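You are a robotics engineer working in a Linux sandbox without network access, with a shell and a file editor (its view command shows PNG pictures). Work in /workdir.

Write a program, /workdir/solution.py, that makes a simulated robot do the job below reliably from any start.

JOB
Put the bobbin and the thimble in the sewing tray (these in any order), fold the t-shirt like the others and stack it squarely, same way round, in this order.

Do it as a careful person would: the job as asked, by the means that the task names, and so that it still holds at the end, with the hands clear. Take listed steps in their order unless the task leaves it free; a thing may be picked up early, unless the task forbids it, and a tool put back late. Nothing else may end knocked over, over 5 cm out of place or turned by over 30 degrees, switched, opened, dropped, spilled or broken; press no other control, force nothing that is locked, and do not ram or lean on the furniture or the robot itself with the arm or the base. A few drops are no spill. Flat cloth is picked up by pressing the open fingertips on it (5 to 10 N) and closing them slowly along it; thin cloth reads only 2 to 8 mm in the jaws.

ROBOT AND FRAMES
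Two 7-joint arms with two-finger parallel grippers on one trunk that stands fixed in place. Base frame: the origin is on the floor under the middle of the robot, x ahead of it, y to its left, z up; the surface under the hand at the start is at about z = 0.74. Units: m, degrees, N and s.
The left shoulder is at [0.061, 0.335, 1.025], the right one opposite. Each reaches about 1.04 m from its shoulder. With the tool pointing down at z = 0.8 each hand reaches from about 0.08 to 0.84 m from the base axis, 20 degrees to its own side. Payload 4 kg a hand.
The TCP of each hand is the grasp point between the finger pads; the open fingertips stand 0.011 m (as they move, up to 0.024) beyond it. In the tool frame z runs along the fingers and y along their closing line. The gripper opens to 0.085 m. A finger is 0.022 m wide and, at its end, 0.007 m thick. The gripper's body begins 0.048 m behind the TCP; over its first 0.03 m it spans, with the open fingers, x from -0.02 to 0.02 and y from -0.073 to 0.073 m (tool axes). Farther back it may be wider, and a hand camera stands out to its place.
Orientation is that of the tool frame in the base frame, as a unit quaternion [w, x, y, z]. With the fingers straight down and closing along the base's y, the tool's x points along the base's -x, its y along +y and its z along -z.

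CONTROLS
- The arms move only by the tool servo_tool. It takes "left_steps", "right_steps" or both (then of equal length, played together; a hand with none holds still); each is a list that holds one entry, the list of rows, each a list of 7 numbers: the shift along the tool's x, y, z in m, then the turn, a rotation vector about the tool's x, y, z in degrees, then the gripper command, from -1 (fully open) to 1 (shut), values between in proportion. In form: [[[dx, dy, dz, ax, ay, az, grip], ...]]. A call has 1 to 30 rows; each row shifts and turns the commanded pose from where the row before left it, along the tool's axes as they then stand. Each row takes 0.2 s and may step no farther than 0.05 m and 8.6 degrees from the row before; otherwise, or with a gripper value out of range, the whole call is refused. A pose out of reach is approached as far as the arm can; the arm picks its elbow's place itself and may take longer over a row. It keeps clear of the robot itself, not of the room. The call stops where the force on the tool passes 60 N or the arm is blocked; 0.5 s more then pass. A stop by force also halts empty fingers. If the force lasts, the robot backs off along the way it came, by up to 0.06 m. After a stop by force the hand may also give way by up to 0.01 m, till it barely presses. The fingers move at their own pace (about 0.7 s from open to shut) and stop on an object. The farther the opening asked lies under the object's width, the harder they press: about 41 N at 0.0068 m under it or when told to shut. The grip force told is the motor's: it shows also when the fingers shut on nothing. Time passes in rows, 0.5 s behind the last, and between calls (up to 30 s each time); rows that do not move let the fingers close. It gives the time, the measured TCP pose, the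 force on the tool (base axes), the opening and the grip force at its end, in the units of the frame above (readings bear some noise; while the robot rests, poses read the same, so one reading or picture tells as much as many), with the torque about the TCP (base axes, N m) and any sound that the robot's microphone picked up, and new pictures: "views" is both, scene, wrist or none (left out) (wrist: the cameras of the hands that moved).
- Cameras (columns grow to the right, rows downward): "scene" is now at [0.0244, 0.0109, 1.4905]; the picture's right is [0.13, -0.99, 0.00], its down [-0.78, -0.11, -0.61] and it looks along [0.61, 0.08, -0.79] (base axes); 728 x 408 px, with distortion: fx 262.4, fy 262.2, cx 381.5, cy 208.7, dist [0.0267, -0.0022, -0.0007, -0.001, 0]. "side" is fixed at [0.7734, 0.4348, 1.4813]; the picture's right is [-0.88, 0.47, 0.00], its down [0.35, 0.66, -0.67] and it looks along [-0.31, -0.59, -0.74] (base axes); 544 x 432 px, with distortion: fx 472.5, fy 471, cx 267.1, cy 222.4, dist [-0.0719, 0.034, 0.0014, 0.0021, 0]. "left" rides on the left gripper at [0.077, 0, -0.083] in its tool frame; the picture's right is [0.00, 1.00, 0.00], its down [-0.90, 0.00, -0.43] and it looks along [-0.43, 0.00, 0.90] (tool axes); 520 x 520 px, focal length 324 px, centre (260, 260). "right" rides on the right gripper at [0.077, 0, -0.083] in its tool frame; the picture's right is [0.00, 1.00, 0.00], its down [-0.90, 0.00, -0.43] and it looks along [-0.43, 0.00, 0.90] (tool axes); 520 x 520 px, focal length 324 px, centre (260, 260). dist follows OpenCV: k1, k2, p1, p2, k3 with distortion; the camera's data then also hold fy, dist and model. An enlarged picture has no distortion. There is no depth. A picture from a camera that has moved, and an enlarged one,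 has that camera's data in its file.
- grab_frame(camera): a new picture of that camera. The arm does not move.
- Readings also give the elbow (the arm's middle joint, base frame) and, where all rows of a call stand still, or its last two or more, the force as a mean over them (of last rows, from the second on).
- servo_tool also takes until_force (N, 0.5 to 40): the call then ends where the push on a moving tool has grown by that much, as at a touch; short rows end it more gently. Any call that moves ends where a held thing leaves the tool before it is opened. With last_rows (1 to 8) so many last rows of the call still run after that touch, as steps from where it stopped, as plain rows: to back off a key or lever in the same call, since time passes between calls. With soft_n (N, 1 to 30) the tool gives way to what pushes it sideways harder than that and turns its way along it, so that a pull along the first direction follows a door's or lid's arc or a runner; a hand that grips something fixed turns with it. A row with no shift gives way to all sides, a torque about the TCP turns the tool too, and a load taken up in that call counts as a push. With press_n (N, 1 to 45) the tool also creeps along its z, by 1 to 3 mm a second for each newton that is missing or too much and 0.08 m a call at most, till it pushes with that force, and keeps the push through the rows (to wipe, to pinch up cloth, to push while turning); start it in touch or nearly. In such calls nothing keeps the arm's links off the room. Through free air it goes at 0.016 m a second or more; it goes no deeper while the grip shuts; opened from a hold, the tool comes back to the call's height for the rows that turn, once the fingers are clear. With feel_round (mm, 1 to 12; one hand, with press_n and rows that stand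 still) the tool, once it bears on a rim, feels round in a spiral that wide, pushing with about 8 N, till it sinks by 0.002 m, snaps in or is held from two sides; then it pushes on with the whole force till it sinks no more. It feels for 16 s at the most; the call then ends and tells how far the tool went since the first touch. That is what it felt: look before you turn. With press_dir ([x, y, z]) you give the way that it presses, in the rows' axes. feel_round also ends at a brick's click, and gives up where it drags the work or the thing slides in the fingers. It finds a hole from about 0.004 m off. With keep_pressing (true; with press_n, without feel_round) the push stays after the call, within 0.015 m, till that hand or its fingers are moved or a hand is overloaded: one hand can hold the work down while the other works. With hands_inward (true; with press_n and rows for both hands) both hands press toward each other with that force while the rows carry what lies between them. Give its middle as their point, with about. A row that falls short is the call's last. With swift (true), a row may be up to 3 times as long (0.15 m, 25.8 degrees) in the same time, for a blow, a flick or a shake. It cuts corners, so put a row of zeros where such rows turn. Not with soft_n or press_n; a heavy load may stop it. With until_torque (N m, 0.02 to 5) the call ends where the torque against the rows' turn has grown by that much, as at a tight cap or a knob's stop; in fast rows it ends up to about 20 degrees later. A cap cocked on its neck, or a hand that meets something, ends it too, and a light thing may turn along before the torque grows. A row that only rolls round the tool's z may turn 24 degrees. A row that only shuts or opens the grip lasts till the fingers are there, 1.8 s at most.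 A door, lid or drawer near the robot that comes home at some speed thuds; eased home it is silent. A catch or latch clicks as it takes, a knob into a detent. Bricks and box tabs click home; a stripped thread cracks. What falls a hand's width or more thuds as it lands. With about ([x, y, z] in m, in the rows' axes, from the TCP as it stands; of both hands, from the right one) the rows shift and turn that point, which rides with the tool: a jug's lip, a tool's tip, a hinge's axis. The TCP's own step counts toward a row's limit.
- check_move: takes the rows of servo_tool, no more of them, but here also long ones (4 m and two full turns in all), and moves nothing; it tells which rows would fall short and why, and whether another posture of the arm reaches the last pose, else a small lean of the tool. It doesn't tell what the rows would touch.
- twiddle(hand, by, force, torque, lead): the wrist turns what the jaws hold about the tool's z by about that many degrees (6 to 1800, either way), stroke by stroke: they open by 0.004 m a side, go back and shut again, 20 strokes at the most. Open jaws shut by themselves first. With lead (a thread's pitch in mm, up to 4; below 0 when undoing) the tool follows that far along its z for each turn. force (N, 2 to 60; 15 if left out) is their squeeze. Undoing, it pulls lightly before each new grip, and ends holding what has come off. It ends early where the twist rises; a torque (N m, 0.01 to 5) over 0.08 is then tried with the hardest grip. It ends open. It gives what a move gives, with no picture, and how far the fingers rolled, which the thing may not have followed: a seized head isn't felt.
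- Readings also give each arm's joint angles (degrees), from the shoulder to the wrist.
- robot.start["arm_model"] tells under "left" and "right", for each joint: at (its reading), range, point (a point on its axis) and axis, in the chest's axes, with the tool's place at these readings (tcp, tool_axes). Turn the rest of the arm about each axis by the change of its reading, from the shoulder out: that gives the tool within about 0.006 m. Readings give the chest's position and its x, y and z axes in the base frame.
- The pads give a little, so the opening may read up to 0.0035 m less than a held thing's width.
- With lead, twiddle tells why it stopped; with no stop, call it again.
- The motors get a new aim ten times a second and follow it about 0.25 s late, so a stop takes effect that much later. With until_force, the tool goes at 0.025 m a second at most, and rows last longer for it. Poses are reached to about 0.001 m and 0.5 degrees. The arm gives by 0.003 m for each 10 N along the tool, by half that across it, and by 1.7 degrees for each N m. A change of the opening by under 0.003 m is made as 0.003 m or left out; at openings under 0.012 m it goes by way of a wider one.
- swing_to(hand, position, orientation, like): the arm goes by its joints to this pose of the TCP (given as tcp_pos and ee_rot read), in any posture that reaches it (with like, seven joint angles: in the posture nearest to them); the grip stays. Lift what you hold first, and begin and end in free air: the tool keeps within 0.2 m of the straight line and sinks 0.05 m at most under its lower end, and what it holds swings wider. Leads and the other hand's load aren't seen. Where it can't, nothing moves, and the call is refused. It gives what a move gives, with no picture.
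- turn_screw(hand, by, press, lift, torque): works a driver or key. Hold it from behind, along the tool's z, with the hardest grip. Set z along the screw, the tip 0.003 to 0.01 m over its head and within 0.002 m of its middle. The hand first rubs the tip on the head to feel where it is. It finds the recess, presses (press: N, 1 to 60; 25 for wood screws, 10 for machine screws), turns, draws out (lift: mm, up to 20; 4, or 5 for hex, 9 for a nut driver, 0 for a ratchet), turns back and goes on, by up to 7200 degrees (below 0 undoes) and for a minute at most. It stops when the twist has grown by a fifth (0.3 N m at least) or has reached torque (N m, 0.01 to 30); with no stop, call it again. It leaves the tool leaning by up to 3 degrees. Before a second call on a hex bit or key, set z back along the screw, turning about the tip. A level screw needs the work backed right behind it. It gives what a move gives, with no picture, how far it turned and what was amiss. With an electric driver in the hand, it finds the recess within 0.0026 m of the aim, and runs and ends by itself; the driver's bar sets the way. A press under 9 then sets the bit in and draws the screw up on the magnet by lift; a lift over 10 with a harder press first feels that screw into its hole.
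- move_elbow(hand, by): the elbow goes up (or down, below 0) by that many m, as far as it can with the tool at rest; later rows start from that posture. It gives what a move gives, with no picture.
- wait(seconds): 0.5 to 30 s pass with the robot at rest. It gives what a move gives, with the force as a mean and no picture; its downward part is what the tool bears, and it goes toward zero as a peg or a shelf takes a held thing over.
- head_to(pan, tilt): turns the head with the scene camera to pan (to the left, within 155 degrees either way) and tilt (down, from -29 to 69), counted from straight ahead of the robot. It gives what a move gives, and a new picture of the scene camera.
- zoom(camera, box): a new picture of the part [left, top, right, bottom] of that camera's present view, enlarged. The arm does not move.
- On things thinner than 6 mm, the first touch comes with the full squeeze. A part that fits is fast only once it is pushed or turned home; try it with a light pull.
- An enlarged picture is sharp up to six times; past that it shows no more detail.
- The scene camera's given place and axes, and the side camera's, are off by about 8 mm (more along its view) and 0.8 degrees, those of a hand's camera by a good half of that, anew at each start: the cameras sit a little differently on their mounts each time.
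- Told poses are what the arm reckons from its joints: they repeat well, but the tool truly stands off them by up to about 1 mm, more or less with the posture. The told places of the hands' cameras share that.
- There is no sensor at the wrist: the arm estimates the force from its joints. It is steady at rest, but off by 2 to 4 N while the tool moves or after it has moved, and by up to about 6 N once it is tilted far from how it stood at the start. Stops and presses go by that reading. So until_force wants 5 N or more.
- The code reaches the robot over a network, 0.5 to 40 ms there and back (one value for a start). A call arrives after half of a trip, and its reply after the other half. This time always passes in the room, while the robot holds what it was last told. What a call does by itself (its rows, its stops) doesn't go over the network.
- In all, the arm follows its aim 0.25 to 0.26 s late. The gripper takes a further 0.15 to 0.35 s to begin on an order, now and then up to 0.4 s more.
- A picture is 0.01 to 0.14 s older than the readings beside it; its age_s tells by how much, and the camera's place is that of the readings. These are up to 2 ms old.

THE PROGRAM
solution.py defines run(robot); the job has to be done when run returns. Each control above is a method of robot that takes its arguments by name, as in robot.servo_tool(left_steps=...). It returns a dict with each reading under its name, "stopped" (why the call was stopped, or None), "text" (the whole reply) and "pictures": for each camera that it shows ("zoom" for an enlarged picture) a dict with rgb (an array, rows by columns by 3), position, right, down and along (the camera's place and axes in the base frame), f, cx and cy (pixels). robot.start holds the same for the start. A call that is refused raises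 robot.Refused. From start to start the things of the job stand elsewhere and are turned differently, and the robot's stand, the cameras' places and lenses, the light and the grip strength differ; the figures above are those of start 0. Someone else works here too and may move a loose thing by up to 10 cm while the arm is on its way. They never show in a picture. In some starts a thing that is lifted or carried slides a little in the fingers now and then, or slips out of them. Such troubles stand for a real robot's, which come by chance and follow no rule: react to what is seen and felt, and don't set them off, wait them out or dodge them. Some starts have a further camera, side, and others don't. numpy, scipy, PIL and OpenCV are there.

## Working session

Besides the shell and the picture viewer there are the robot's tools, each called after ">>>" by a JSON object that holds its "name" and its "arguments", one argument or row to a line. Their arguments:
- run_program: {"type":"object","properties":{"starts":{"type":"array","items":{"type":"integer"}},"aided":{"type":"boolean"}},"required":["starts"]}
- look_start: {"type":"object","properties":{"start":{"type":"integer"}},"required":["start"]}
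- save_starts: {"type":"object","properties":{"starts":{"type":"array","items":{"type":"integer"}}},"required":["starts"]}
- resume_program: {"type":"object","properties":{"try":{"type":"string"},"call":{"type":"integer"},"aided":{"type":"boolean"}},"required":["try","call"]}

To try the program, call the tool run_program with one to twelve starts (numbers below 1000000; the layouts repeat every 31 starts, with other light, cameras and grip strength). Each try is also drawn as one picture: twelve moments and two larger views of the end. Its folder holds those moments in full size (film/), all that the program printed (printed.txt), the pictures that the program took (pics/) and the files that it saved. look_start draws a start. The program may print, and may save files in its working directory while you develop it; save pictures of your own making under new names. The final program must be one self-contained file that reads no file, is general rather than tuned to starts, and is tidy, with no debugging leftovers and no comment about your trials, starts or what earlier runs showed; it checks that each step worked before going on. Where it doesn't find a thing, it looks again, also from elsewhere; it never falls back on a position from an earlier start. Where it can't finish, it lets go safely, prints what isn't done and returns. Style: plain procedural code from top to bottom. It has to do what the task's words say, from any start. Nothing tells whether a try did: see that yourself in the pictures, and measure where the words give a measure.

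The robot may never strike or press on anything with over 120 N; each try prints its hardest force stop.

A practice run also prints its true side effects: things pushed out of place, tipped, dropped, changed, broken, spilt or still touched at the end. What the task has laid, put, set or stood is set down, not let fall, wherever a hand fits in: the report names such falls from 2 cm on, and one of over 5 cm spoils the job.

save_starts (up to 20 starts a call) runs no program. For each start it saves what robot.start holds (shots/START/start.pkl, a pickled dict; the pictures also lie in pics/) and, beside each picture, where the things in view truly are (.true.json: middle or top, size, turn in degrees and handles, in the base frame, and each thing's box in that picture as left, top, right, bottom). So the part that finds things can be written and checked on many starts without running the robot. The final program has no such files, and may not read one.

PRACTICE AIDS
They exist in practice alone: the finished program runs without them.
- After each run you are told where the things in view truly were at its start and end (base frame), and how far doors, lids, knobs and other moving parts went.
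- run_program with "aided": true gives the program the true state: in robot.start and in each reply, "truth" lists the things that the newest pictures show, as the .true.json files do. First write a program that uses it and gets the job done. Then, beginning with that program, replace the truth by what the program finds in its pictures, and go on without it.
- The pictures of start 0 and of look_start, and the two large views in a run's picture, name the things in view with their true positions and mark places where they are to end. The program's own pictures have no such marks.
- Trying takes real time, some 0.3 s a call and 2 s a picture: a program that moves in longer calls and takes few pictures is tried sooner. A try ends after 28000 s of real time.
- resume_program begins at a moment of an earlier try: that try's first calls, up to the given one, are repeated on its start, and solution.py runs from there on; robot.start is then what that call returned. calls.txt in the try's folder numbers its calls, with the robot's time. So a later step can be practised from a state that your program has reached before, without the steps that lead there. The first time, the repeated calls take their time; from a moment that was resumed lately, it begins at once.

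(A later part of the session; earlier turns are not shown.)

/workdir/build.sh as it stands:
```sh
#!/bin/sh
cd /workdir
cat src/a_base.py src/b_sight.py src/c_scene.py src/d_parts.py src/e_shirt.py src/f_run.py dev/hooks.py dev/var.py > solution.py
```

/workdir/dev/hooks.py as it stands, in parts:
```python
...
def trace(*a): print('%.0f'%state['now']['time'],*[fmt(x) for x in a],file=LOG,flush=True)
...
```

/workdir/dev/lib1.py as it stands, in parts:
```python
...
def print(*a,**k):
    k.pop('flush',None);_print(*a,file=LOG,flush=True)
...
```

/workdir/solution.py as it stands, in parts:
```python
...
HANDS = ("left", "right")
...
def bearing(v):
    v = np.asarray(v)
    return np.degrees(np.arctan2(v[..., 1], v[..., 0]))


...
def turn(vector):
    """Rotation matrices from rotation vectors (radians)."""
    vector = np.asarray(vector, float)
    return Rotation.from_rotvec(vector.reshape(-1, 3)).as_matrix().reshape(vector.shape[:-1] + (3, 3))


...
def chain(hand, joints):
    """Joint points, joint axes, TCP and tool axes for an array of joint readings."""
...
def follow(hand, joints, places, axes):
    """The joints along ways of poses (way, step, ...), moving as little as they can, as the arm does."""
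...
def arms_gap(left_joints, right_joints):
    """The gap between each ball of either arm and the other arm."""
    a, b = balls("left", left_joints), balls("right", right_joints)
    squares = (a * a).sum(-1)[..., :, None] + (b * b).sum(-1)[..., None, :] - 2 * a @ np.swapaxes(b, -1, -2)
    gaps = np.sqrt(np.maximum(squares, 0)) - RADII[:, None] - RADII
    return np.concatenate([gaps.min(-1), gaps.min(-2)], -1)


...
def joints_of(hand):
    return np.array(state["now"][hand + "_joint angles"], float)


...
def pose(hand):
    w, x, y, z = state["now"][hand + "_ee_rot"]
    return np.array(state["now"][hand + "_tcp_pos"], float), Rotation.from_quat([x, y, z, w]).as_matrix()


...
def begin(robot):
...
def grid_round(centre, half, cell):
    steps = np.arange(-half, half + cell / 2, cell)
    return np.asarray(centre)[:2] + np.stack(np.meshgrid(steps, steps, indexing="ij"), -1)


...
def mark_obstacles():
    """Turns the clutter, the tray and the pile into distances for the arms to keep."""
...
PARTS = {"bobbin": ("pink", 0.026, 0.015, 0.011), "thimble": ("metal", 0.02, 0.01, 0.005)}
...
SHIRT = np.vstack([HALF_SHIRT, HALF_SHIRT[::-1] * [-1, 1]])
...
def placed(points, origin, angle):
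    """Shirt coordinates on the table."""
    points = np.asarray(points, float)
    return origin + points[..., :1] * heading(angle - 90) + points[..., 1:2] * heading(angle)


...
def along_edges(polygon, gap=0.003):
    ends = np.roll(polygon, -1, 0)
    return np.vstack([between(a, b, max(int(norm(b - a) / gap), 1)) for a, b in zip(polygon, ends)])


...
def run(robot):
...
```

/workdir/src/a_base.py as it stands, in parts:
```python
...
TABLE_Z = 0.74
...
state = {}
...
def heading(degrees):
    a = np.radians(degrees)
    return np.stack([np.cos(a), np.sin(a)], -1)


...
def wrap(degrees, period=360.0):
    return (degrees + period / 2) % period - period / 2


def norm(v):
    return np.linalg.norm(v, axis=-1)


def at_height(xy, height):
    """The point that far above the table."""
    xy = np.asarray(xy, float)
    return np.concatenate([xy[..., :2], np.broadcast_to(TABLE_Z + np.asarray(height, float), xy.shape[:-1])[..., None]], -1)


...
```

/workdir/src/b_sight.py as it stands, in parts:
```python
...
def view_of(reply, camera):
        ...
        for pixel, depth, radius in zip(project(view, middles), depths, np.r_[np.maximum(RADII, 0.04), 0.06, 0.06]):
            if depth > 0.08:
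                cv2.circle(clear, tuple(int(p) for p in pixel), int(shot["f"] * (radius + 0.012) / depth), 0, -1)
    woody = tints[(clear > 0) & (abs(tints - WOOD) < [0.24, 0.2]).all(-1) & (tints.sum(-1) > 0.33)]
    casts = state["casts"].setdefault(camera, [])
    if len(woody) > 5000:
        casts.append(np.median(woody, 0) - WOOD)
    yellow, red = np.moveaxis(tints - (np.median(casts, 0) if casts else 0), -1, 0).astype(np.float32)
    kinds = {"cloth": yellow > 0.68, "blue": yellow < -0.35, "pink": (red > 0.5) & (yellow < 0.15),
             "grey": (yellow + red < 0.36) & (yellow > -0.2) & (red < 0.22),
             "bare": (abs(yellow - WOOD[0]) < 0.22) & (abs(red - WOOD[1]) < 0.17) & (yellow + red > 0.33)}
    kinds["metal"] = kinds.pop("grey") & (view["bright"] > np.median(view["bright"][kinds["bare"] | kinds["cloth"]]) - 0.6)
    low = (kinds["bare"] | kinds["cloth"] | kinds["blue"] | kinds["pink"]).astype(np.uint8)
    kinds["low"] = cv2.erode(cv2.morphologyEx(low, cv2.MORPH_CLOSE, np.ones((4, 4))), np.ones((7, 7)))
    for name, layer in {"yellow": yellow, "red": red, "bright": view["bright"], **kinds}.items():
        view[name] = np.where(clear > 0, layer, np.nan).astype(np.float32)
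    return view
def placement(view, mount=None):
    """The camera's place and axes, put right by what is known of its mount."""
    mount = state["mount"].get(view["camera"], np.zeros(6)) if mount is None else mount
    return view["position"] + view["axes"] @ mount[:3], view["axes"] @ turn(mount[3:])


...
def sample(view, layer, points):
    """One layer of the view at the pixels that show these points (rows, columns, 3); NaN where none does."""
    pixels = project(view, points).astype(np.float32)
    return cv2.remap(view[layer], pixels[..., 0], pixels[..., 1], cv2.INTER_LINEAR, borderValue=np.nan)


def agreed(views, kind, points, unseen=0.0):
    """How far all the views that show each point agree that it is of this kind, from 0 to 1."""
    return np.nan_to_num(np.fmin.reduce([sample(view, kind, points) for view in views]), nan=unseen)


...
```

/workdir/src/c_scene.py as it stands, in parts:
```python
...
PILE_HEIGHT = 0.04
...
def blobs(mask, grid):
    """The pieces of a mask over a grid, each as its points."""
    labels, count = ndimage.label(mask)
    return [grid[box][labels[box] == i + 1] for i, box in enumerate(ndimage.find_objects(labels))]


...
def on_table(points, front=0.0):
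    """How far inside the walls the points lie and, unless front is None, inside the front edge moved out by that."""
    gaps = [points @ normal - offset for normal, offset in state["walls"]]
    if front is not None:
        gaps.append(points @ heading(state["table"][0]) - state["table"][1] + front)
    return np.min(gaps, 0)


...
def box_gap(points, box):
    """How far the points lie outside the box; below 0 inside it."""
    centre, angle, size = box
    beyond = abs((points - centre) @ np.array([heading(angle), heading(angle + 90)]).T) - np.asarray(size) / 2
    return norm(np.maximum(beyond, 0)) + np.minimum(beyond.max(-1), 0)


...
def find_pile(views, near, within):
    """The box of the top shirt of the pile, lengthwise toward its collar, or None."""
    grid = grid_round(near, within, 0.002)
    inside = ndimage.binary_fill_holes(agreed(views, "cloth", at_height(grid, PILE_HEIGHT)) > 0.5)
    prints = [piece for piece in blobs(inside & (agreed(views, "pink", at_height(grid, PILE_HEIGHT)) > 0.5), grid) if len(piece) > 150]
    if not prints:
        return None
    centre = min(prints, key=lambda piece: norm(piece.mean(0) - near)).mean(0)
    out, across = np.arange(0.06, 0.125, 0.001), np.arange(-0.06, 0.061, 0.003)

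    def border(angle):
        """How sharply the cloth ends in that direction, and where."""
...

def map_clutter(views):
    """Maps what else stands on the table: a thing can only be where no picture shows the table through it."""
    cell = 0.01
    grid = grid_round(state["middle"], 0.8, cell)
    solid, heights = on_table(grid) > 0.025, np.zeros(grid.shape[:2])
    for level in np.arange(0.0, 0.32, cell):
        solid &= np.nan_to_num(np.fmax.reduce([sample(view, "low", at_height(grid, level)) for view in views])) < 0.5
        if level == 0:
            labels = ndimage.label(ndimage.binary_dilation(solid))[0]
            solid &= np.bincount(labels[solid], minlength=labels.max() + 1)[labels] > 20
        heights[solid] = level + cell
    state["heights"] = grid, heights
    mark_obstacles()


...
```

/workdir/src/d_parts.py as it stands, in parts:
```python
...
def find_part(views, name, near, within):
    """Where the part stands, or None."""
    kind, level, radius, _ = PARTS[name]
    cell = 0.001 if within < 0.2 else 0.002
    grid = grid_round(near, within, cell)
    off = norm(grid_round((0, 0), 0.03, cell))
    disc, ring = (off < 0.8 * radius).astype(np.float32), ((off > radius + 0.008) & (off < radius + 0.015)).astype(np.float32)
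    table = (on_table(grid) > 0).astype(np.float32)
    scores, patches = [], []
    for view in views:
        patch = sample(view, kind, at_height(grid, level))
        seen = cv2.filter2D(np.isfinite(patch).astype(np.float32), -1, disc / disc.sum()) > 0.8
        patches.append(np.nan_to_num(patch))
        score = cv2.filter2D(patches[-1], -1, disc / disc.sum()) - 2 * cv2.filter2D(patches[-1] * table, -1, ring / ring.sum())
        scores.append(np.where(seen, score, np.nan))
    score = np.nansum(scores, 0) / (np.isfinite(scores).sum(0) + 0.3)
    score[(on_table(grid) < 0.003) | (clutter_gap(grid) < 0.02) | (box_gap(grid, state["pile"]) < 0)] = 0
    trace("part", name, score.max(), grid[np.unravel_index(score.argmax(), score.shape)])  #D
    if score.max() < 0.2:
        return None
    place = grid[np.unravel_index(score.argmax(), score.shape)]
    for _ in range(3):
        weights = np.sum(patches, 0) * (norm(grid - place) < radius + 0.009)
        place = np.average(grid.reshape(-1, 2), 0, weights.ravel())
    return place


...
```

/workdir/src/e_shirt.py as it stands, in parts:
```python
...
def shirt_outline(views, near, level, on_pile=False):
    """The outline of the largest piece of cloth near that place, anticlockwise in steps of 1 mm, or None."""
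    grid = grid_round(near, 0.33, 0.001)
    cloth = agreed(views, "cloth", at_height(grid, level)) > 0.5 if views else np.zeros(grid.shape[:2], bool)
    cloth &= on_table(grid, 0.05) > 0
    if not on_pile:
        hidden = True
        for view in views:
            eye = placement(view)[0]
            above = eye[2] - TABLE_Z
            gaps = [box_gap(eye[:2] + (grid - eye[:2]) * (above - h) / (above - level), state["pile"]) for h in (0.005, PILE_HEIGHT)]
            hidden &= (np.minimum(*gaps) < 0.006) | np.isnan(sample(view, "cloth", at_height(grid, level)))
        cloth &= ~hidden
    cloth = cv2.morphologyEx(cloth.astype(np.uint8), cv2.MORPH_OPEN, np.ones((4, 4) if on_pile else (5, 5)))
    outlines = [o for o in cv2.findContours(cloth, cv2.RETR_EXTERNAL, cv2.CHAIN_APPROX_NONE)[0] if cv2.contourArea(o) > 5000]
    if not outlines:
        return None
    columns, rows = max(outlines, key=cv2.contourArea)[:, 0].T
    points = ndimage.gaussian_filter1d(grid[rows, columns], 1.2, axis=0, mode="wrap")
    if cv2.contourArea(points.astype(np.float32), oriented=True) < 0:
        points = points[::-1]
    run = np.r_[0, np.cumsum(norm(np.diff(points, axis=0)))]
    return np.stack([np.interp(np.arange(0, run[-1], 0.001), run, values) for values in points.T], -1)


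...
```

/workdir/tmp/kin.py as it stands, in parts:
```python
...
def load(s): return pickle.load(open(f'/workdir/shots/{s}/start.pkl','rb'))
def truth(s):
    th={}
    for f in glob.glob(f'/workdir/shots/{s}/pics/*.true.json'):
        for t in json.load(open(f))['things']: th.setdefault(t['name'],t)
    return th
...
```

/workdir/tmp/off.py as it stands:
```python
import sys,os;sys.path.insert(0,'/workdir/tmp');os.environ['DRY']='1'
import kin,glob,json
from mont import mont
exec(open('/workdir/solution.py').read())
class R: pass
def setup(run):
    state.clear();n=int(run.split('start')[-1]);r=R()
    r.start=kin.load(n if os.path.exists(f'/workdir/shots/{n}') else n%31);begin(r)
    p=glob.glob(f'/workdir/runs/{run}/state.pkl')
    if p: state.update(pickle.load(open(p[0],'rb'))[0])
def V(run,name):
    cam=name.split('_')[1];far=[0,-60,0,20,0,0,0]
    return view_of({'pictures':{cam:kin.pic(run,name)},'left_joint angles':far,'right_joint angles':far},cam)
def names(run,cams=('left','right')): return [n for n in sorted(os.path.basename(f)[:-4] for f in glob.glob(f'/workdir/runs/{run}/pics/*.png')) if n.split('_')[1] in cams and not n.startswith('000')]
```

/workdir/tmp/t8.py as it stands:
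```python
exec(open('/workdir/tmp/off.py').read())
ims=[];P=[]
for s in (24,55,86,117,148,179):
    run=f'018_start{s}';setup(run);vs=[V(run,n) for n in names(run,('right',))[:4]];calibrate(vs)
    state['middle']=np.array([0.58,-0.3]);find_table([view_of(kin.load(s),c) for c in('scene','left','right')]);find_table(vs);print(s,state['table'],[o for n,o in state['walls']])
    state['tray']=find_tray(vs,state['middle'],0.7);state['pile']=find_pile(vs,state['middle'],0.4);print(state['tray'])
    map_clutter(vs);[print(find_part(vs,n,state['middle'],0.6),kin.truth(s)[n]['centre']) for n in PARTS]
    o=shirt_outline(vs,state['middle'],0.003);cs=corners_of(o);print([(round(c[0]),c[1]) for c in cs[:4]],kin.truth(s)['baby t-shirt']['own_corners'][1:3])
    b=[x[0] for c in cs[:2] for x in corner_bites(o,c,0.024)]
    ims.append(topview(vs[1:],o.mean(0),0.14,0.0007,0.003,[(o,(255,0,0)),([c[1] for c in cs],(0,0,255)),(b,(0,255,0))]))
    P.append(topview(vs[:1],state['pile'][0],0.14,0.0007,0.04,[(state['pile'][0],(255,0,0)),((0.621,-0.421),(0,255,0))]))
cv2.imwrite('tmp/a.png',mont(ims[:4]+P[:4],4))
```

```bash
cd /workdir && python3 - <<'E'
import re
p='src/b_sight.py';s=open(p).read()
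s=s.replace('''    kinds = {"cloth": yellow > 0.68, "blue"''','''    cloth = ndimage.binary_fill_holes(cv2.morphologyEx((yellow > 0.68).astype(np.uint8), cv2.MORPH_CLOSE, np.ones((7, 7))))
    kinds = {"cloth": cloth, "blue"''')
s=s.replace('''def agreed(''','''def behind(view, points, height, level):
    """Where the view's sight lines through the points at that height meet the other level."""
    eye = placement(view)[0]
    return eye[:2] + (points - eye[:2]) * (eye[2] - TABLE_Z - level) / (eye[2] - TABLE_Z - height)


def agreed(''')
open(p,'w').write(s)

p='src/c_scene.py';s=open(p).read()
a=s.index('    inside = ndimage.binary_fill_holes(agreed(views, "cloth", at_height(grid, PILE_HEIGHT))');b=s.index('def map_clutter')
s=s[:a]+'''    points = at_height(grid, PILE_HEIGHT - 0.004)
    prints = [piece for piece in blobs(agreed(views, "cloth", points) * agreed(views, "pink", points) > 0.5, grid) if len(piece) > 220]
    if not prints:
        return None
    centre = flower = min(prints, key=lambda piece: norm(piece.mean(0) - near)).mean(0)
    out, across = np.arange(0.06, 0.125, 0.001), np.arange(-0.06, 0.061, 0.003)

    def border(angle):
        """How sharply the cloth ends in that direction, and where."""
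        strip = centre + out[:, None, None] * heading(angle) + across[:, None] * heading(angle + 90)
        share = agreed(views, "cloth", at_height(strip, PILE_HEIGHT - 0.01)).mean(1)
        drop = -np.gradient(ndimage.gaussian_filter1d(share, 2.0))
        return drop.max(), out[drop.argmax()]

    for _ in range(2):
        borders = np.array([border(angle) for angle in range(360)]).reshape(4, 90, 2)
        angle = int(ndimage.gaussian_filter1d(borders[..., 0].sum(0), 2.0, mode="wrap").argmax())
        reaches = borders[:, angle, 1]
        centre = centre + reaches @ heading(angle + np.arange(0, 360, 90)) / 2
    sizes = reaches + np.roll(reaches, 2)

    # The collar's seams show as fine lines on one side of the print.
    seams = np.zeros(4)
    for side, view in itertools.product(range(4), views):
        ring = flower + np.arange(0.039, 0.06, 0.001)[:, None, None] * heading(angle + 90 * side + np.arange(-25, 25, 1.0))
        shade = cv2.GaussianBlur(sample(view, "bright", at_height(ring, PILE_HEIGHT - 0.004)), (0, 0), 4, sigmaY=1)
        seams[side] += np.nan_to_num(abs(np.diff(shade, 2, axis=0)).mean(), nan=0.002)
    side = int(seams.argmax())
    trace("pile", centre, angle + 90 * side, sizes, seams * 1000 / len(views), flower - centre)  #D
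    return centre, wrap(angle + 90.0 * side), np.array([sizes[side], sizes[side - 1]])


'''+s[b:]
open(p,'w').write(s)

p='src/d_parts.py';s=open(p).read()
s=s.replace('''    table = (on_table(grid) > 0).astype(np.float32)
''','')
s=s.replace('''        patch = sample(view, kind, at_height(grid, level))
''','''        patch = sample(view, kind, at_height(grid, level))
        patch[on_table(behind(view, grid, level, 0.0)) < (0.002 if kind == "metal" else -0.03)] = np.nan
''')
s=s.replace("cv2.filter2D(patches[-1] * table, -1, ring","cv2.filter2D(patches[-1], -1, ring")
open(p,'w').write(s)

p='src/e_shirt.py';s=open(p).read()
s=s.replace('''            eye = placement(view)[0]
            above = eye[2] - TABLE_Z
            gaps = [box_gap(eye[:2] + (grid - eye[:2]) * (above - h) / (above - level), state["pile"]) for h in (0.005, PILE_HEIGHT)]
''','''            gaps = [box_gap(behind(view, grid, level, height), state["pile"]) for height in (0.005, PILE_HEIGHT)]
''')
open(p,'w').write(s)
E
./build.sh && python3 tmp/t8.py 2>&1 | tail -50
```

```text
24 (np.float64(0.45012421993012364), np.float64(0.25101353334300835)) [np.float64(-0.8670135333430086), np.float64(-0.5464298091928581)]
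(array([0.483, 0.088]), 0.0, array([0.126, 0.1  ]))
Traceback (most recent call last):
  File "/workdir/tmp/t8.py", line 7, in <module>
    map_clutter(vs);[print(find_part(vs,n,state['middle'],0.6),kin.truth(s)[n]['centre']) for n in PARTS]
    ~~~~~~~~~~~^^^^
  File "<string>", line 746, in map_clutter
  File "<string>", line 753, in mark_obstacles
  File "<string>", line 683, in box_gap
TypeError: cannot unpack non-iterable NoneType object
```

View /workdir/tmp/a.png

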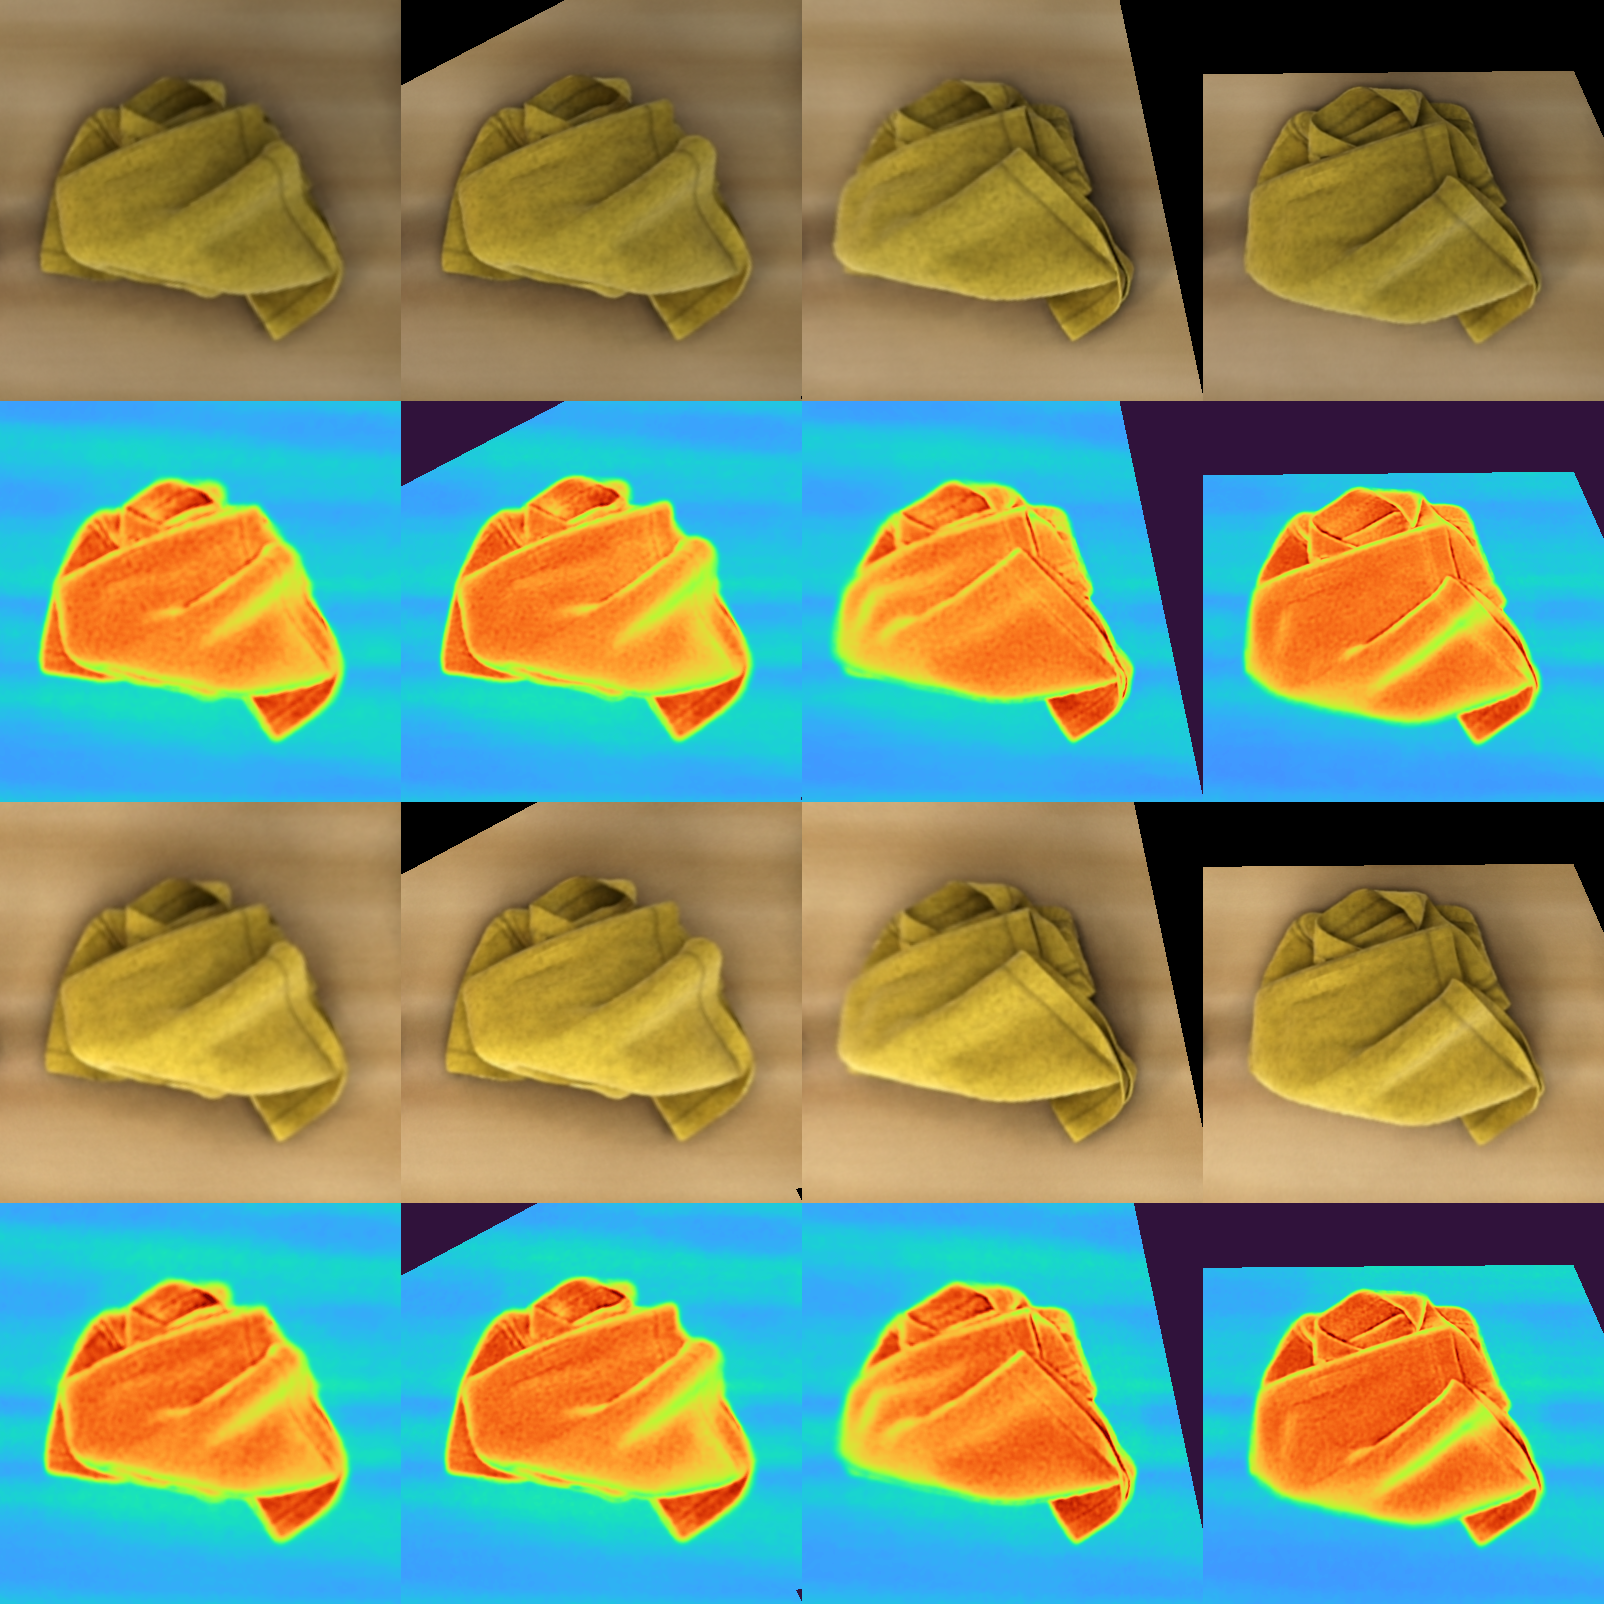

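```bash
cd /workdir && python3 - <<'E'
p='src/c_scene.py';s=open(p).read()
a=s.index('    points = at_height(grid, PILE_HEIGHT - 0.004)');b=s.index('    out, across = np.arange(0.06, 0.125')
s=s[:a]+'''    prints = [piece.mean(0) for piece in blobs(agreed(views, "pink", at_height(grid, PILE_HEIGHT - 0.004)) > 0.5, grid) if len(piece) > 220]
    round_it = 0.05 * heading(np.arange(0, 360, 5.0))[None]
    prints = [place for place in prints if agreed(views, "cloth", at_height(place + round_it, PILE_HEIGHT - 0.004)).mean() > 0.8]
    if not prints:
        return None
    centre = flower = min(prints, key=lambda place: norm(place - near))
'''+s[b:]
open(p,'w').write(s)
E
sed -i 's/mont(ims\[:4\]+P\[:4\],4)/mont(ims[:4],4)/' tmp/t8.py
./build.sh && python3 tmp/t8.py 2>&1 | tail -50
```

```text
24 (np.float64(0.45012421993012364), np.float64(0.25101353334300835)) [np.float64(-0.8670135333430086), np.float64(-0.5464298091928581)]
0 pile [ 0.618 -0.411] 5 [0.164 0.179 0.164 0.179] [2.714 1.559 1.667 1.799] [-0.014 -0.002]
(array([0.483, 0.088]), 0.0, array([0.126, 0.1  ]))
0 part bobbin 0.5515 [ 0.526 -0.018]
[ 0.526 -0.019] [0.526, -0.02, 0.759]
0 part thimble 0.7969 [ 0.276 -0.132]
[ 0.279 -0.131] [0.277, -0.133, 0.751]
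[(82, array([ 0.465, -0.232])), (68, array([ 0.517, -0.073])), (59, array([ 0.623, -0.221])), (50, array([ 0.512, -0.27 ]))] [[0.469, -0.236, 0.742], [0.524, -0.078, 0.741]]
55 (np.float64(0.5501242199301233), np.float64(0.25592990988003694)) [np.float64(-0.8639299098800372), np.float64(-0.5511787543845956)]
0 pile [ 0.619 -0.413] 4 [0.164 0.181 0.164 0.181] [2.969 1.679 1.843 1.851] [-0.015 -0.003]
(array([0.482, 0.086]), 1.2453575134277344, array([0.129, 0.101]))
0 part bobbin 0.5071 [ 0.526 -0.02 ]
[ 0.526 -0.022] [0.526, -0.02, 0.759]
0 part thimble 0.5627 [ 0.276 -0.134]
[ 0.282 -0.131] [0.277, -0.133, 0.751]
[(86, array([ 0.465, -0.234])), (70, array([ 0.519, -0.072])), (58, array([ 0.623, -0.224])), (48, array([ 0.513, -0.273]))] [[0.469, -0.237, 0.742], [0.524, -0.078, 0.741]]
86 (np.float64(0.5501242199301233), np.float64(0.25548796271074925)) [np.float64(-0.8274879627107494), np.float64(-0.5511595517217771)]
0 pile [ 0.618 -0.414] 5 [0.165 0.179 0.165 0.179] [2.558 1.495 1.639 1.8  ] [-0.015 -0.002]
(array([0.485, 0.085]), 180.0, array([0.126, 0.098]))
0 part bobbin 0.5372 [ 0.528 -0.022]
[ 0.528 -0.023] [0.526, -0.02, 0.759]
0 part thimble 0.7346 [ 0.278 -0.134]
[ 0.282 -0.132] [0.277, -0.133, 0.751]
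[(76, array([ 0.466, -0.233])), (70, array([ 0.521, -0.075])), (59, array([ 0.623, -0.225])), (44, array([ 0.515, -0.272]))] [[0.469, -0.237, 0.742], [0.524, -0.078, 0.741]]
117 (np.float64(-0.3498757800698771), np.float64(0.2518953032801221)) [np.float64(-0.8738953032801223), np.float64(-0.5413611337340992)]
0 pile [ 0.616 -0.415] 4 [0.164 0.18  0.164 0.18 ] [2.883 1.641 1.702 1.864] [-0.015 -0.002]
(array([0.483, 0.087]), 180.0, array([0.126, 0.102]))
0 part bobbin 0.5529 [ 0.526 -0.02 ]
[ 0.526 -0.021] [0.526, -0.02, 0.759]
0 part thimble 0.795 [ 0.274 -0.132]
[ 0.276 -0.132] [0.277, -0.133, 0.751]
[(79, array([ 0.464, -0.234])), (76, array([ 0.512, -0.074])), (62, array([ 0.622, -0.225])), (47, array([ 0.512, -0.272]))] [[0.469, -0.237, 0.742], [0.524, -0.078, 0.741]]
148 (np.float64(0.4501242199301245), np.float64(0.25593294844515146)) [np.float64(-0.8719329484451517), np.float64(-0.546335536366435)]
0 pile [ 0.618 -0.41 ] 4 [0.163 0.18  0.163 0.18 ] [2.851 1.739 1.873 1.866] [-0.015 -0.003]
(array([0.482, 0.085]), 0.0, array([0.128, 0.102]))
0 part bobbin 0.5423 [ 0.526 -0.02 ]
[ 0.526 -0.021] [0.526, -0.02, 0.759]
0 part thimble 0.6177 [ 0.276 -0.134]
[ 0.281 -0.134] [0.277, -0.133, 0.751]
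[(85, array([ 0.465, -0.233])), (85, array([ 0.511, -0.075])), (62, array([ 0.623, -0.222])), (44, array([ 0.513, -0.271]))] [[0.469, -0.236, 0.742], [0.524, -0.078, 0.741]]
179 (np.float64(-0.5498757800698755), np.float64(0.2568085965840138)) [np.float64(-0.876808596584014), np.float64(-0.5399671362941647)]
0 pile [ 0.616 -0.414] 4 [0.165 0.18  0.165 0.18 ] [2.869 1.696 1.866 1.847] [-0.015 -0.002]
(array([0.485, 0.088]), 180.0, array([0.126, 0.1  ]))
0 part bobbin 0.5357 [ 0.528 -0.02 ]
[ 0.528 -0.021] [0.526, -0.02, 0.759]
0 part thimble 0.7151 [ 0.276 -0.13 ]
[ 0.279 -0.131] [0.277, -0.133, 0.751]
[(82, array([ 0.465, -0.232])), (72, array([ 0.513, -0.077])), (60, array([ 0.623, -0.224])), (51, array([ 0.513, -0.272]))] [[0.469, -0.237, 0.742], [0.524, -0.078, 0.741]]
```

```bash
cd /workdir && cat tmp/t3.py; echo ------; cat tmp/t5.py; nproc; free -g | head -2; python3 - <<'E'
import sys;sys.path.insert(0,'tmp')
import kin
for n,t in kin.truth(24).items(): print({k:v for k,v in t.items() if k!='box'})
E
```

```text
import sys;sys.path.insert(0,'tmp')
import kin,json,numpy as np,cv2
U=lambda a:np.array([np.cos(np.radians(a)),np.sin(np.radians(a))])
ims=[]
for s in range(31):
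    t=kin.truth(s);st=kin.load(s)
    sh=np.array(st['arm_model']['left']['point'][1])+st['chest position']
    p=t.get('folded baby t-shirt');ho=t.get('upright holder');tr=t.get('sewing tray');h=t['baby t-shirt']
    if not p: print(s,'nopile');continue
    c=np.array(p['centre'][:2]);a=(p['yaw']+90+90)%180-90;u=U(a);v=U(a+90)
    d=[np.linalg.norm(np.r_[c+i*0.075*u+j*0.07*v,0.79]-sh) for i,j in((-1,1),(1,1),(-1,-1),(1,-1))]
    print(s,'pile',c,'dir %.0f'%a,'NL FL NR FR',np.round(d,2),'heap',h['centre'][:2],'tray',tr and tr['centre'][:2],'front %.2f wall %.2f yaw %.0f'%(ho['centre'][0]-0.21,ho['centre'][1]-0.79,ho['yaw']) if ho else '')
print(sh,st['arm_model']['left'])
------
import sys;sys.path.insert(0,'tmp')
import kin,time
from mont import mont
exec(open('src/a_base.py').read());exec(open('src/b_sight.py').read())
def boxgap(p,box):
    c,a,s=box;l=abs((p-c)@np.array([heading(a),heading(a+90)]).T)-np.array(s)/2
    return norm(np.maximum(l,0))+np.minimum(l.max(-1),0)
ims=[]
for s in range(1,31):
    t=kin.truth(s)
    p=t.get('folded baby t-shirt');ho=t.get('upright holder');tr=t.get('sewing tray')
    if not p or not ho: continue
    fx=ho['centre'][0]-0.21;wy=ho['centre'][1]-0.79
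    B=[(np.array(p['centre'][:2]),p['yaw'],(0.17,0.185)),(np.array(tr['centre'][:2]),tr['yaw'],(0.13,0.1)),(np.array(ho['centre'][:2])-[0,0.01],0,(0.224,0.085)),(np.array([fx+0.53,wy+0.95]),0,(0.22,0.45))]
    g=np.stack(np.meshgrid(np.arange(0.1,1.2,0.005),np.arange(-0.8,0.5,0.005),indexing='ij'),-1)
    D=np.min([boxgap(g,b) for b in B]+[g[...,0]-fx+0.01,fx+0.65-g[...,0]-0.03,g[...,1]-wy-0.03],0)
    sh=along_edges(SHIRT,0.015)-[0,0.16];best=None
    C=g[20:150:1,60:200:1].reshape(-1,2);C=C[D[20:150,60:200].ravel()>0.11]
    for a in range(50,131,5):
        P=placed(sh,C[:,None],a);i=np.clip(np.round((P-g[0,0])/0.005).astype(int),0,np.array(D.shape)-1);cl=D[i[...,0],i[...,1]].min(1)
        far=norm(placed((0.2,0.083),C,a)-[0.06,0.335])
        sc=np.minimum(cl,0.025)*100-3*np.maximum(far-0.85,0)*10-((a-90)/30)**2*0.5-C[:,0]*0.5
        k=sc.argmax()
        if best is None or sc[k]>best[0]: best=(sc[k],a,C[k],cl[k],far[k])
    _,a,c,cl,far=best;print(s,'a',a,'c',c.round(3),'fromfront %.2f clear %.3f far %.2f'%(c[0]-fx,cl,far))
    im=np.dstack([(D>0)*160]*3).astype(np.uint8);cv2.fillPoly(im,[np.round((placed(sh,c,a)-g[0,0])/0.005).astype(np.int32)[:,::-1]],(0,200,220));ims.append(im[::-1,::-1].copy())
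    cv2.putText(ims[-1],str(s),(3,15),0,0.5,(255,255,255))
cv2.imwrite('tmp/a.png',mont(ims,7))
2
               total        used        free      shared  buff/cache   available
Mem:               3           0           3           0           0           3
{'name': 'bobbin', 'centre': [0.526, -0.02, 0.759], 'size': [0.03, 0.03, 0.038], 'yaw': 74.0, 'tilt': 0, 'foot_top_z': [0.74, 0.778]}
{'name': 'tee tray', 'top': [0.482, 0.09, 0.744], 'size': [0.124, 0.094], 'yaw': 0.0}
{'name': 'thimble', 'centre': [0.277, -0.133, 0.751], 'size': [0.02, 0.02, 0.023], 'yaw': -174.0, 'tilt': 0, 'foot_top_z': [0.74, 0.763]}
{'name': 'baby t-shirt', 'centre': [0.555, -0.17, 0.763], 'corners': [[0.463, -0.231, 0.748], [0.621, -0.227, 0.742], [0.619, -0.105, 0.748], [0.512, -0.071, 0.743]], 'top_z': 0.81, 'own_corners': [[0.618, -0.208, 0.775], [0.469, -0.236, 0.742], [0.524, -0.078, 0.741], [0.634, -0.188, 0.767]], 'lies_open': 0.25, 'neck': [0.628, -0.203, 0.742]}
{'name': 'sewing tray', 'centre': [0.482, 0.09, 0.754], 'size': [0.13, 0.1, 0.028], 'yaw': 0.0, 'tilt': 0, 'foot_top_z': [0.74, 0.768]}
{'name': 'reel divider', 'centre': [0.443, 0.24, 0.771], 'size': [0.006, 0.044, 0.054], 'yaw': 0.0, 'tilt': 0, 'foot_top_z': [0.744, 0.798]}
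{'name': 'end cheek', 'centre': [0.405, 0.225, 0.771], 'size': [0.006, 0.074, 0.054], 'yaw': 0.0, 'tilt': 0, 'foot_top_z': [0.744, 0.798]}
{'name': 'upright holder', 'centre': [0.462, 0.24, 0.747], 'size': [0.224, 0.064, 0.014], 'yaw': 0.0, 'tilt': 0, 'foot_top_z': [0.74, 0.754]}
{'name': 'folded baby t-shirt', 'centre': [0.621, -0.421, 0.77], 'size': [0.163, 0.178, 0.02], 'yaw': -85.0, 'tilt': 0, 'foot_top_z': [0.76, 0.78]}
```

```bash
cd /workdir && cat > tmp/dry.py <<'E'
import sys,os,pickle,copy,json,glob
os.environ['DRY']='1'
exec(open('/workdir/solution.py').read())
sys.path.insert(0,'/workdir/tmp')
import kin
OVER=eval(os.environ.get('TUNE','{}'))
def variant(v,k): return OVER
W={}
class Fake:
    class Refused(Exception): pass
    def __init__(s,n):
        s.start=kin.load(n);s.start.setdefault('stopped',None);s.r={k:v for k,v in s.start.items()}
    def set(s,h,q):
        _,_,p,R=chain(h,q);x,y,z,w=Rotation.from_matrix(R).as_quat()
        s.r=dict(s.r);s.r[h+'_joint angles']=q.round(1).tolist();s.r[h+'_tcp_pos']=p;s.r[h+'_ee_rot']=[w,x,y,z]
        lo,hi=state['model'][h]['range'].T
        if (q<lo).any() or (q>hi).any(): print('   LIMIT',h,q.round())
        g=arms_gap(*[np.array(s.r[k+'_joint angles']) for k in HANDS]).min()
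        if g<-0.004: print('   ARMSGAP %.3f'%g)
    def swing_to(s,hand,position,orientation,like): s.set(hand,np.array(like));s.r['time']+=2;return s.r
    def grab_frame(s,camera): return s.r
    def servo_tool(s,**k):
        for h in HANDS:
            if h+'_steps' not in k: continue
            p,R=pose(h);P=[];A=[]
            for row in k[h+'_steps'][0]:
                row=np.array(row)
                if norm(row[:3])>0.05 or norm(row[3:6])>8.6: raise s.Refused(str(row))
                p=p+R@row[:3];R=R@turn(np.radians(row[3:6]));P.append(p);A.append(R)
            q=follow(h,joints_of(h),np.array(P+P[-1:])[None],np.array(A+A[-1:])[None])[0,-1]
            if norm(chain(h,q)[2]-p)>0.004: print('   SHORT',h,norm(chain(h,q)[2]-p))
            W[h]=q;s.r[h+'_opening']=max(W.get('hold',0.011),(1-row[6])*0.0425)
        for h in HANDS:
            if h+'_steps' in k: s.r[h+'_joint angles']=W[h].tolist()
        for h in HANDS:
            if h+'_steps' in k: s.set(h,W[h])
        s.r['time']+=0.5+0.2*len(P);s.r['stopped']=None
        return s.r
real={k:globals()[k] for k in('view_of','find_table','find_pile','find_tray','pick_and_place','lay_flat','fold_side','look')}
def view_of(reply,camera): return {'camera':camera}
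def calibrate(v): pass
def find_work(v): return (W['pile'][0]+W['heap'][0])/2
def find_table(v):
    a,f,wy=W['table'];state['table']=(a,f);state['walls']=[(-heading(a),-(f+0.65)),(heading(a+90),wy)]
def find_tray(v,n,w): return W['tray']
def find_pile(v,n,w): return W['pile']
def map_clutter(v):
    a,f,wy=W['table'];g=grid_round(state['middle'],0.8,0.01);h=np.zeros(g.shape[:2]);L=lambda x,y:(f+x)*heading(a)+(wy+y)*heading(a+90)
    h[box_gap(g,(L(0.21,0.78),a,(0.224,0.085)))<0.008]=0.08;h[box_gap(g,(L(0.53,0.95),a,(0.22,0.45)))<0.008]=0.16
    state['heights']=g,h;mark_obstacles()
def find_part(v,name,near,within): return W[name]
def finger_room(v,p,r): return {y:0 for y in range(0,180,15)}
def pick_and_place(robot,name,place,slot,views):
    W['hold']=2*PARTS[name][2];r=real['pick_and_place'](robot,name,place,slot,views);W[name]=r;W['hold']=0.011;return r
def look(robot,target,*a,**k):
    r=real['look'](robot,target,*a,**k)
    if not r: print('   NOLOOK',target,a,k)
    return r
HEAP=np.array([(0.465,-0.233),(0.505,-0.272),(0.623,-0.224),(0.645,-0.17),(0.62,-0.10),(0.57,-0.08),(0.511,-0.072),(0.493,-0.205)])
def ccw(p):
    p=along_edges(np.array(p),0.001);return ndimage.gaussian_filter1d(p if cv2.contourArea(p.astype(np.float32),oriented=True)>0 else p[::-1],1.2,axis=0,mode='wrap')
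def shirt_outline(v,near,level,on_pile=False): return ccw(W['shape'])
def lay_flat(robot,outline,corners,lie):
    r=real['lay_flat'](robot,outline,corners,lie)
    if r: W['lie']=lie;W['poly']=SHIRT.copy();W['shape']=placed(SHIRT,*lie)
    return r
def fold_side(robot,lie,outline,side,*a,**k):
    r=real['fold_side'](robot,lie,outline,side,*a,**k);p=W['poly'];p[:,0]=side*np.minimum(side*p[:,0],0.08);W['shape']=placed(p,*W['lie']);return r
def trace_end(r): trace('END real %.0f'%(time.time()-state['t0']))
def trace_top(*a): pass
def trace_survey(*a): pass
def world(n):
    t=kin.truth(n);W.clear();h=t['baby t-shirt'];oc=np.array(h['own_corners'])[:,:2]
    if 'upright holder' in t and n!=14: ho=t['upright holder'];W['table']=(0.0,ho['centre'][0]-0.21,ho['centre'][1]-0.79)
    else:
        state.clear();begin(Fake(n));vs=[real['view_of'](kin.load(n),c) for c in('scene','left','right')];state['middle']=np.array(h['centre'][:2]);real['find_table'](vs)
        W['table']=(*state['table'],state['walls'][1][1]);print('table',W['table'])
    a=W['table'][0];p=t.get('folded baby t-shirt')
    if p: W['pile']=(np.array(p['centre'][:2]),a+wrap(p['yaw']+90-a,180),np.array([0.178,0.163]))
    else: W['pile']=(np.array(h['centre'][:2])+placed((0.25,0.05),0,a),a,np.array([0.178,0.163]))
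    tr=t['sewing tray'];W['tray']=(np.array(tr['centre'][:2]),tr['yaw'],np.array([0.13,0.1]))
    for k in PARTS: W[k]=np.array(t[k]['centre'][:2]) if k in t else W['tray'][0]+placed((0.15,-0.1),0,a)
    W['heap']=(np.array(h['centre'][:2]),);rot=bearing(oc[2]-oc[1])-bearing(np.array([0.055,0.158]))
    W['shape']=placed(HEAP-(0.555,-0.17),W['heap'][0],rot+90)
for n in sys.argv[1:]:
    print('=====',n);world(int(n));state.clear();run(Fake(int(n)))
E
./build.sh; time python3 tmp/dry.py 24 2>&1 | tail -50
```

```text
===== 24
0 TUNE {}
28 hover bobbin left [ 0.526 -0.02 ] [ 0.526 -0.02 ]
30 grip bobbin 0.03 True
34 set [  0.509   0.09    0.753 180.      0.     -0.   ] None
42 hover thimble left [ 0.277 -0.133] [ 0.277 -0.133]
44 grip thimble 0.02 True
49 set [  0.455   0.09    0.747 180.      0.     -0.   ] None
54 left out ()
54 lies (0.01027 [ 0.516 -0.313] 100 0.02994 0.05512)
61 route lay 4.048 {'left': 0, 'right': 0} real 4 None
61     left (-8,0,0) (-8,0,-0) (-8,0,-0) (-8,-1,-0) (15,-1,-2) (36,-0,-6) (39,27,6) (37,17,-7) (35,-12,8) (37,-4,2) (37,-0,0) (37,-0,-0) (37,-0,-0)
61     right (-225,0,-1) (-225,0,-1) (-224,0,-1) (-224,0,-0) (-201,1,1) (-179,7,1) (-178,24,1) (-178,19,2) (-179,-24,-4) (-179,-6,-1) (-179,-1,-0) (-179,-0,-0) (-179,-0,-0)
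68 pinch left [ 0.521 -0.082  0.744 -7.711  0.167 -0.022] 0.011 0
71 pinch right [   0.48    -0.235    0.744 -224.264    0.108   -0.103] 0.011 0
75 carry None (0.011 0.011)
82 carry None (0.011 0.011)
92 route side 1.308 {'left': 1, 'right': 0} real 6 (-130 190)
92     left (140,0,0) (140,0,-0) (140,0,-0) (140,0,-0) (140,0,-0) (140,-17,-4) (140,-34,-8) (140,-38,-12) (140,-36,-14) (137,-32,-14)
92     right (-260,0,0) (-260,0,0) (-260,0,0) (-260,-0,0) (-260,0,-0) (-260,-18,-3) (-260,-35,-6) (-260,-44,-8) (-260,-44,-8) (-260,-37,-7)
99 pinch left [  0.294  -0.109   0.744 140.014   0.035  -0.029] 0.011 0
102 pinch right [   0.407   -0.319    0.744 -259.999   -0.002    0.013] 0.011 0
105 carry None (0.011 0.011)
115 route side 9.003 {'left': 0, 'right': 1} real 9 (-30.01 10)
115     left (60,0,-0) (60,0,0) (60,-0,0) (60,-0,-0) (60,-1,-0) (60,15,3) (60,31,8) (60,44,8) (60,44,8) (60,44,8)
115     right (-260,-0,0) (-260,-0,0) (-260,-0,-0) (-260,0,-0) (-260,-1,-3) (-261,13,-4) (-263,18,-3) (-262,18,-1) (-263,17,5) (-268,28,5)
122 pinch left [ 0.654 -0.045  0.744 59.994  0.005  0.008] 0.011 0
125 pinch right [   0.62    -0.281    0.744 -259.991    0.071   -0.398] 0.011 0
128 carry None (0.011 0.011)
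137 route stack 38.68 {'left': 0, 'right': 0} real 13 (100 100)
137     left (14,10,10) (12,15,3) (6,-12,15) (27,-30,2) (14,-37,-26) (-11,-8,-39) (27,14,-26) (61,24,-31) (91,37,-38) (95,32,-36) (100,18,-24) (99,14,-35) (105,12,-46) (99,20,-39) (96,29,-31)
137     right (-150,16,1) (-147,20,-6) (-159,9,3) (-163,-5,-2) (-166,-5,-30) (-199,-13,26) (-155,-9,4) (-119,-2,-4) (-86,8,-6) (-87,2,-7) (-90,-7,-10) (-86,-13,-8) (-83,-13,-11) (-84,-9,-8) (-86,2,-5)
144 pinch left [ 0.526 -0.007  0.755 11.867 14.84   3.243] 0.011 0
148 pinch right [   0.406   -0.029    0.753 -162.704   -5.049   -1.821] 0.011 0
156 carry None (0.011 0.011)
162 carry None (0.011 0.011)
165 END real 13
real	0m13.814s
user	0m17.887s
sys	0m0.214s
```

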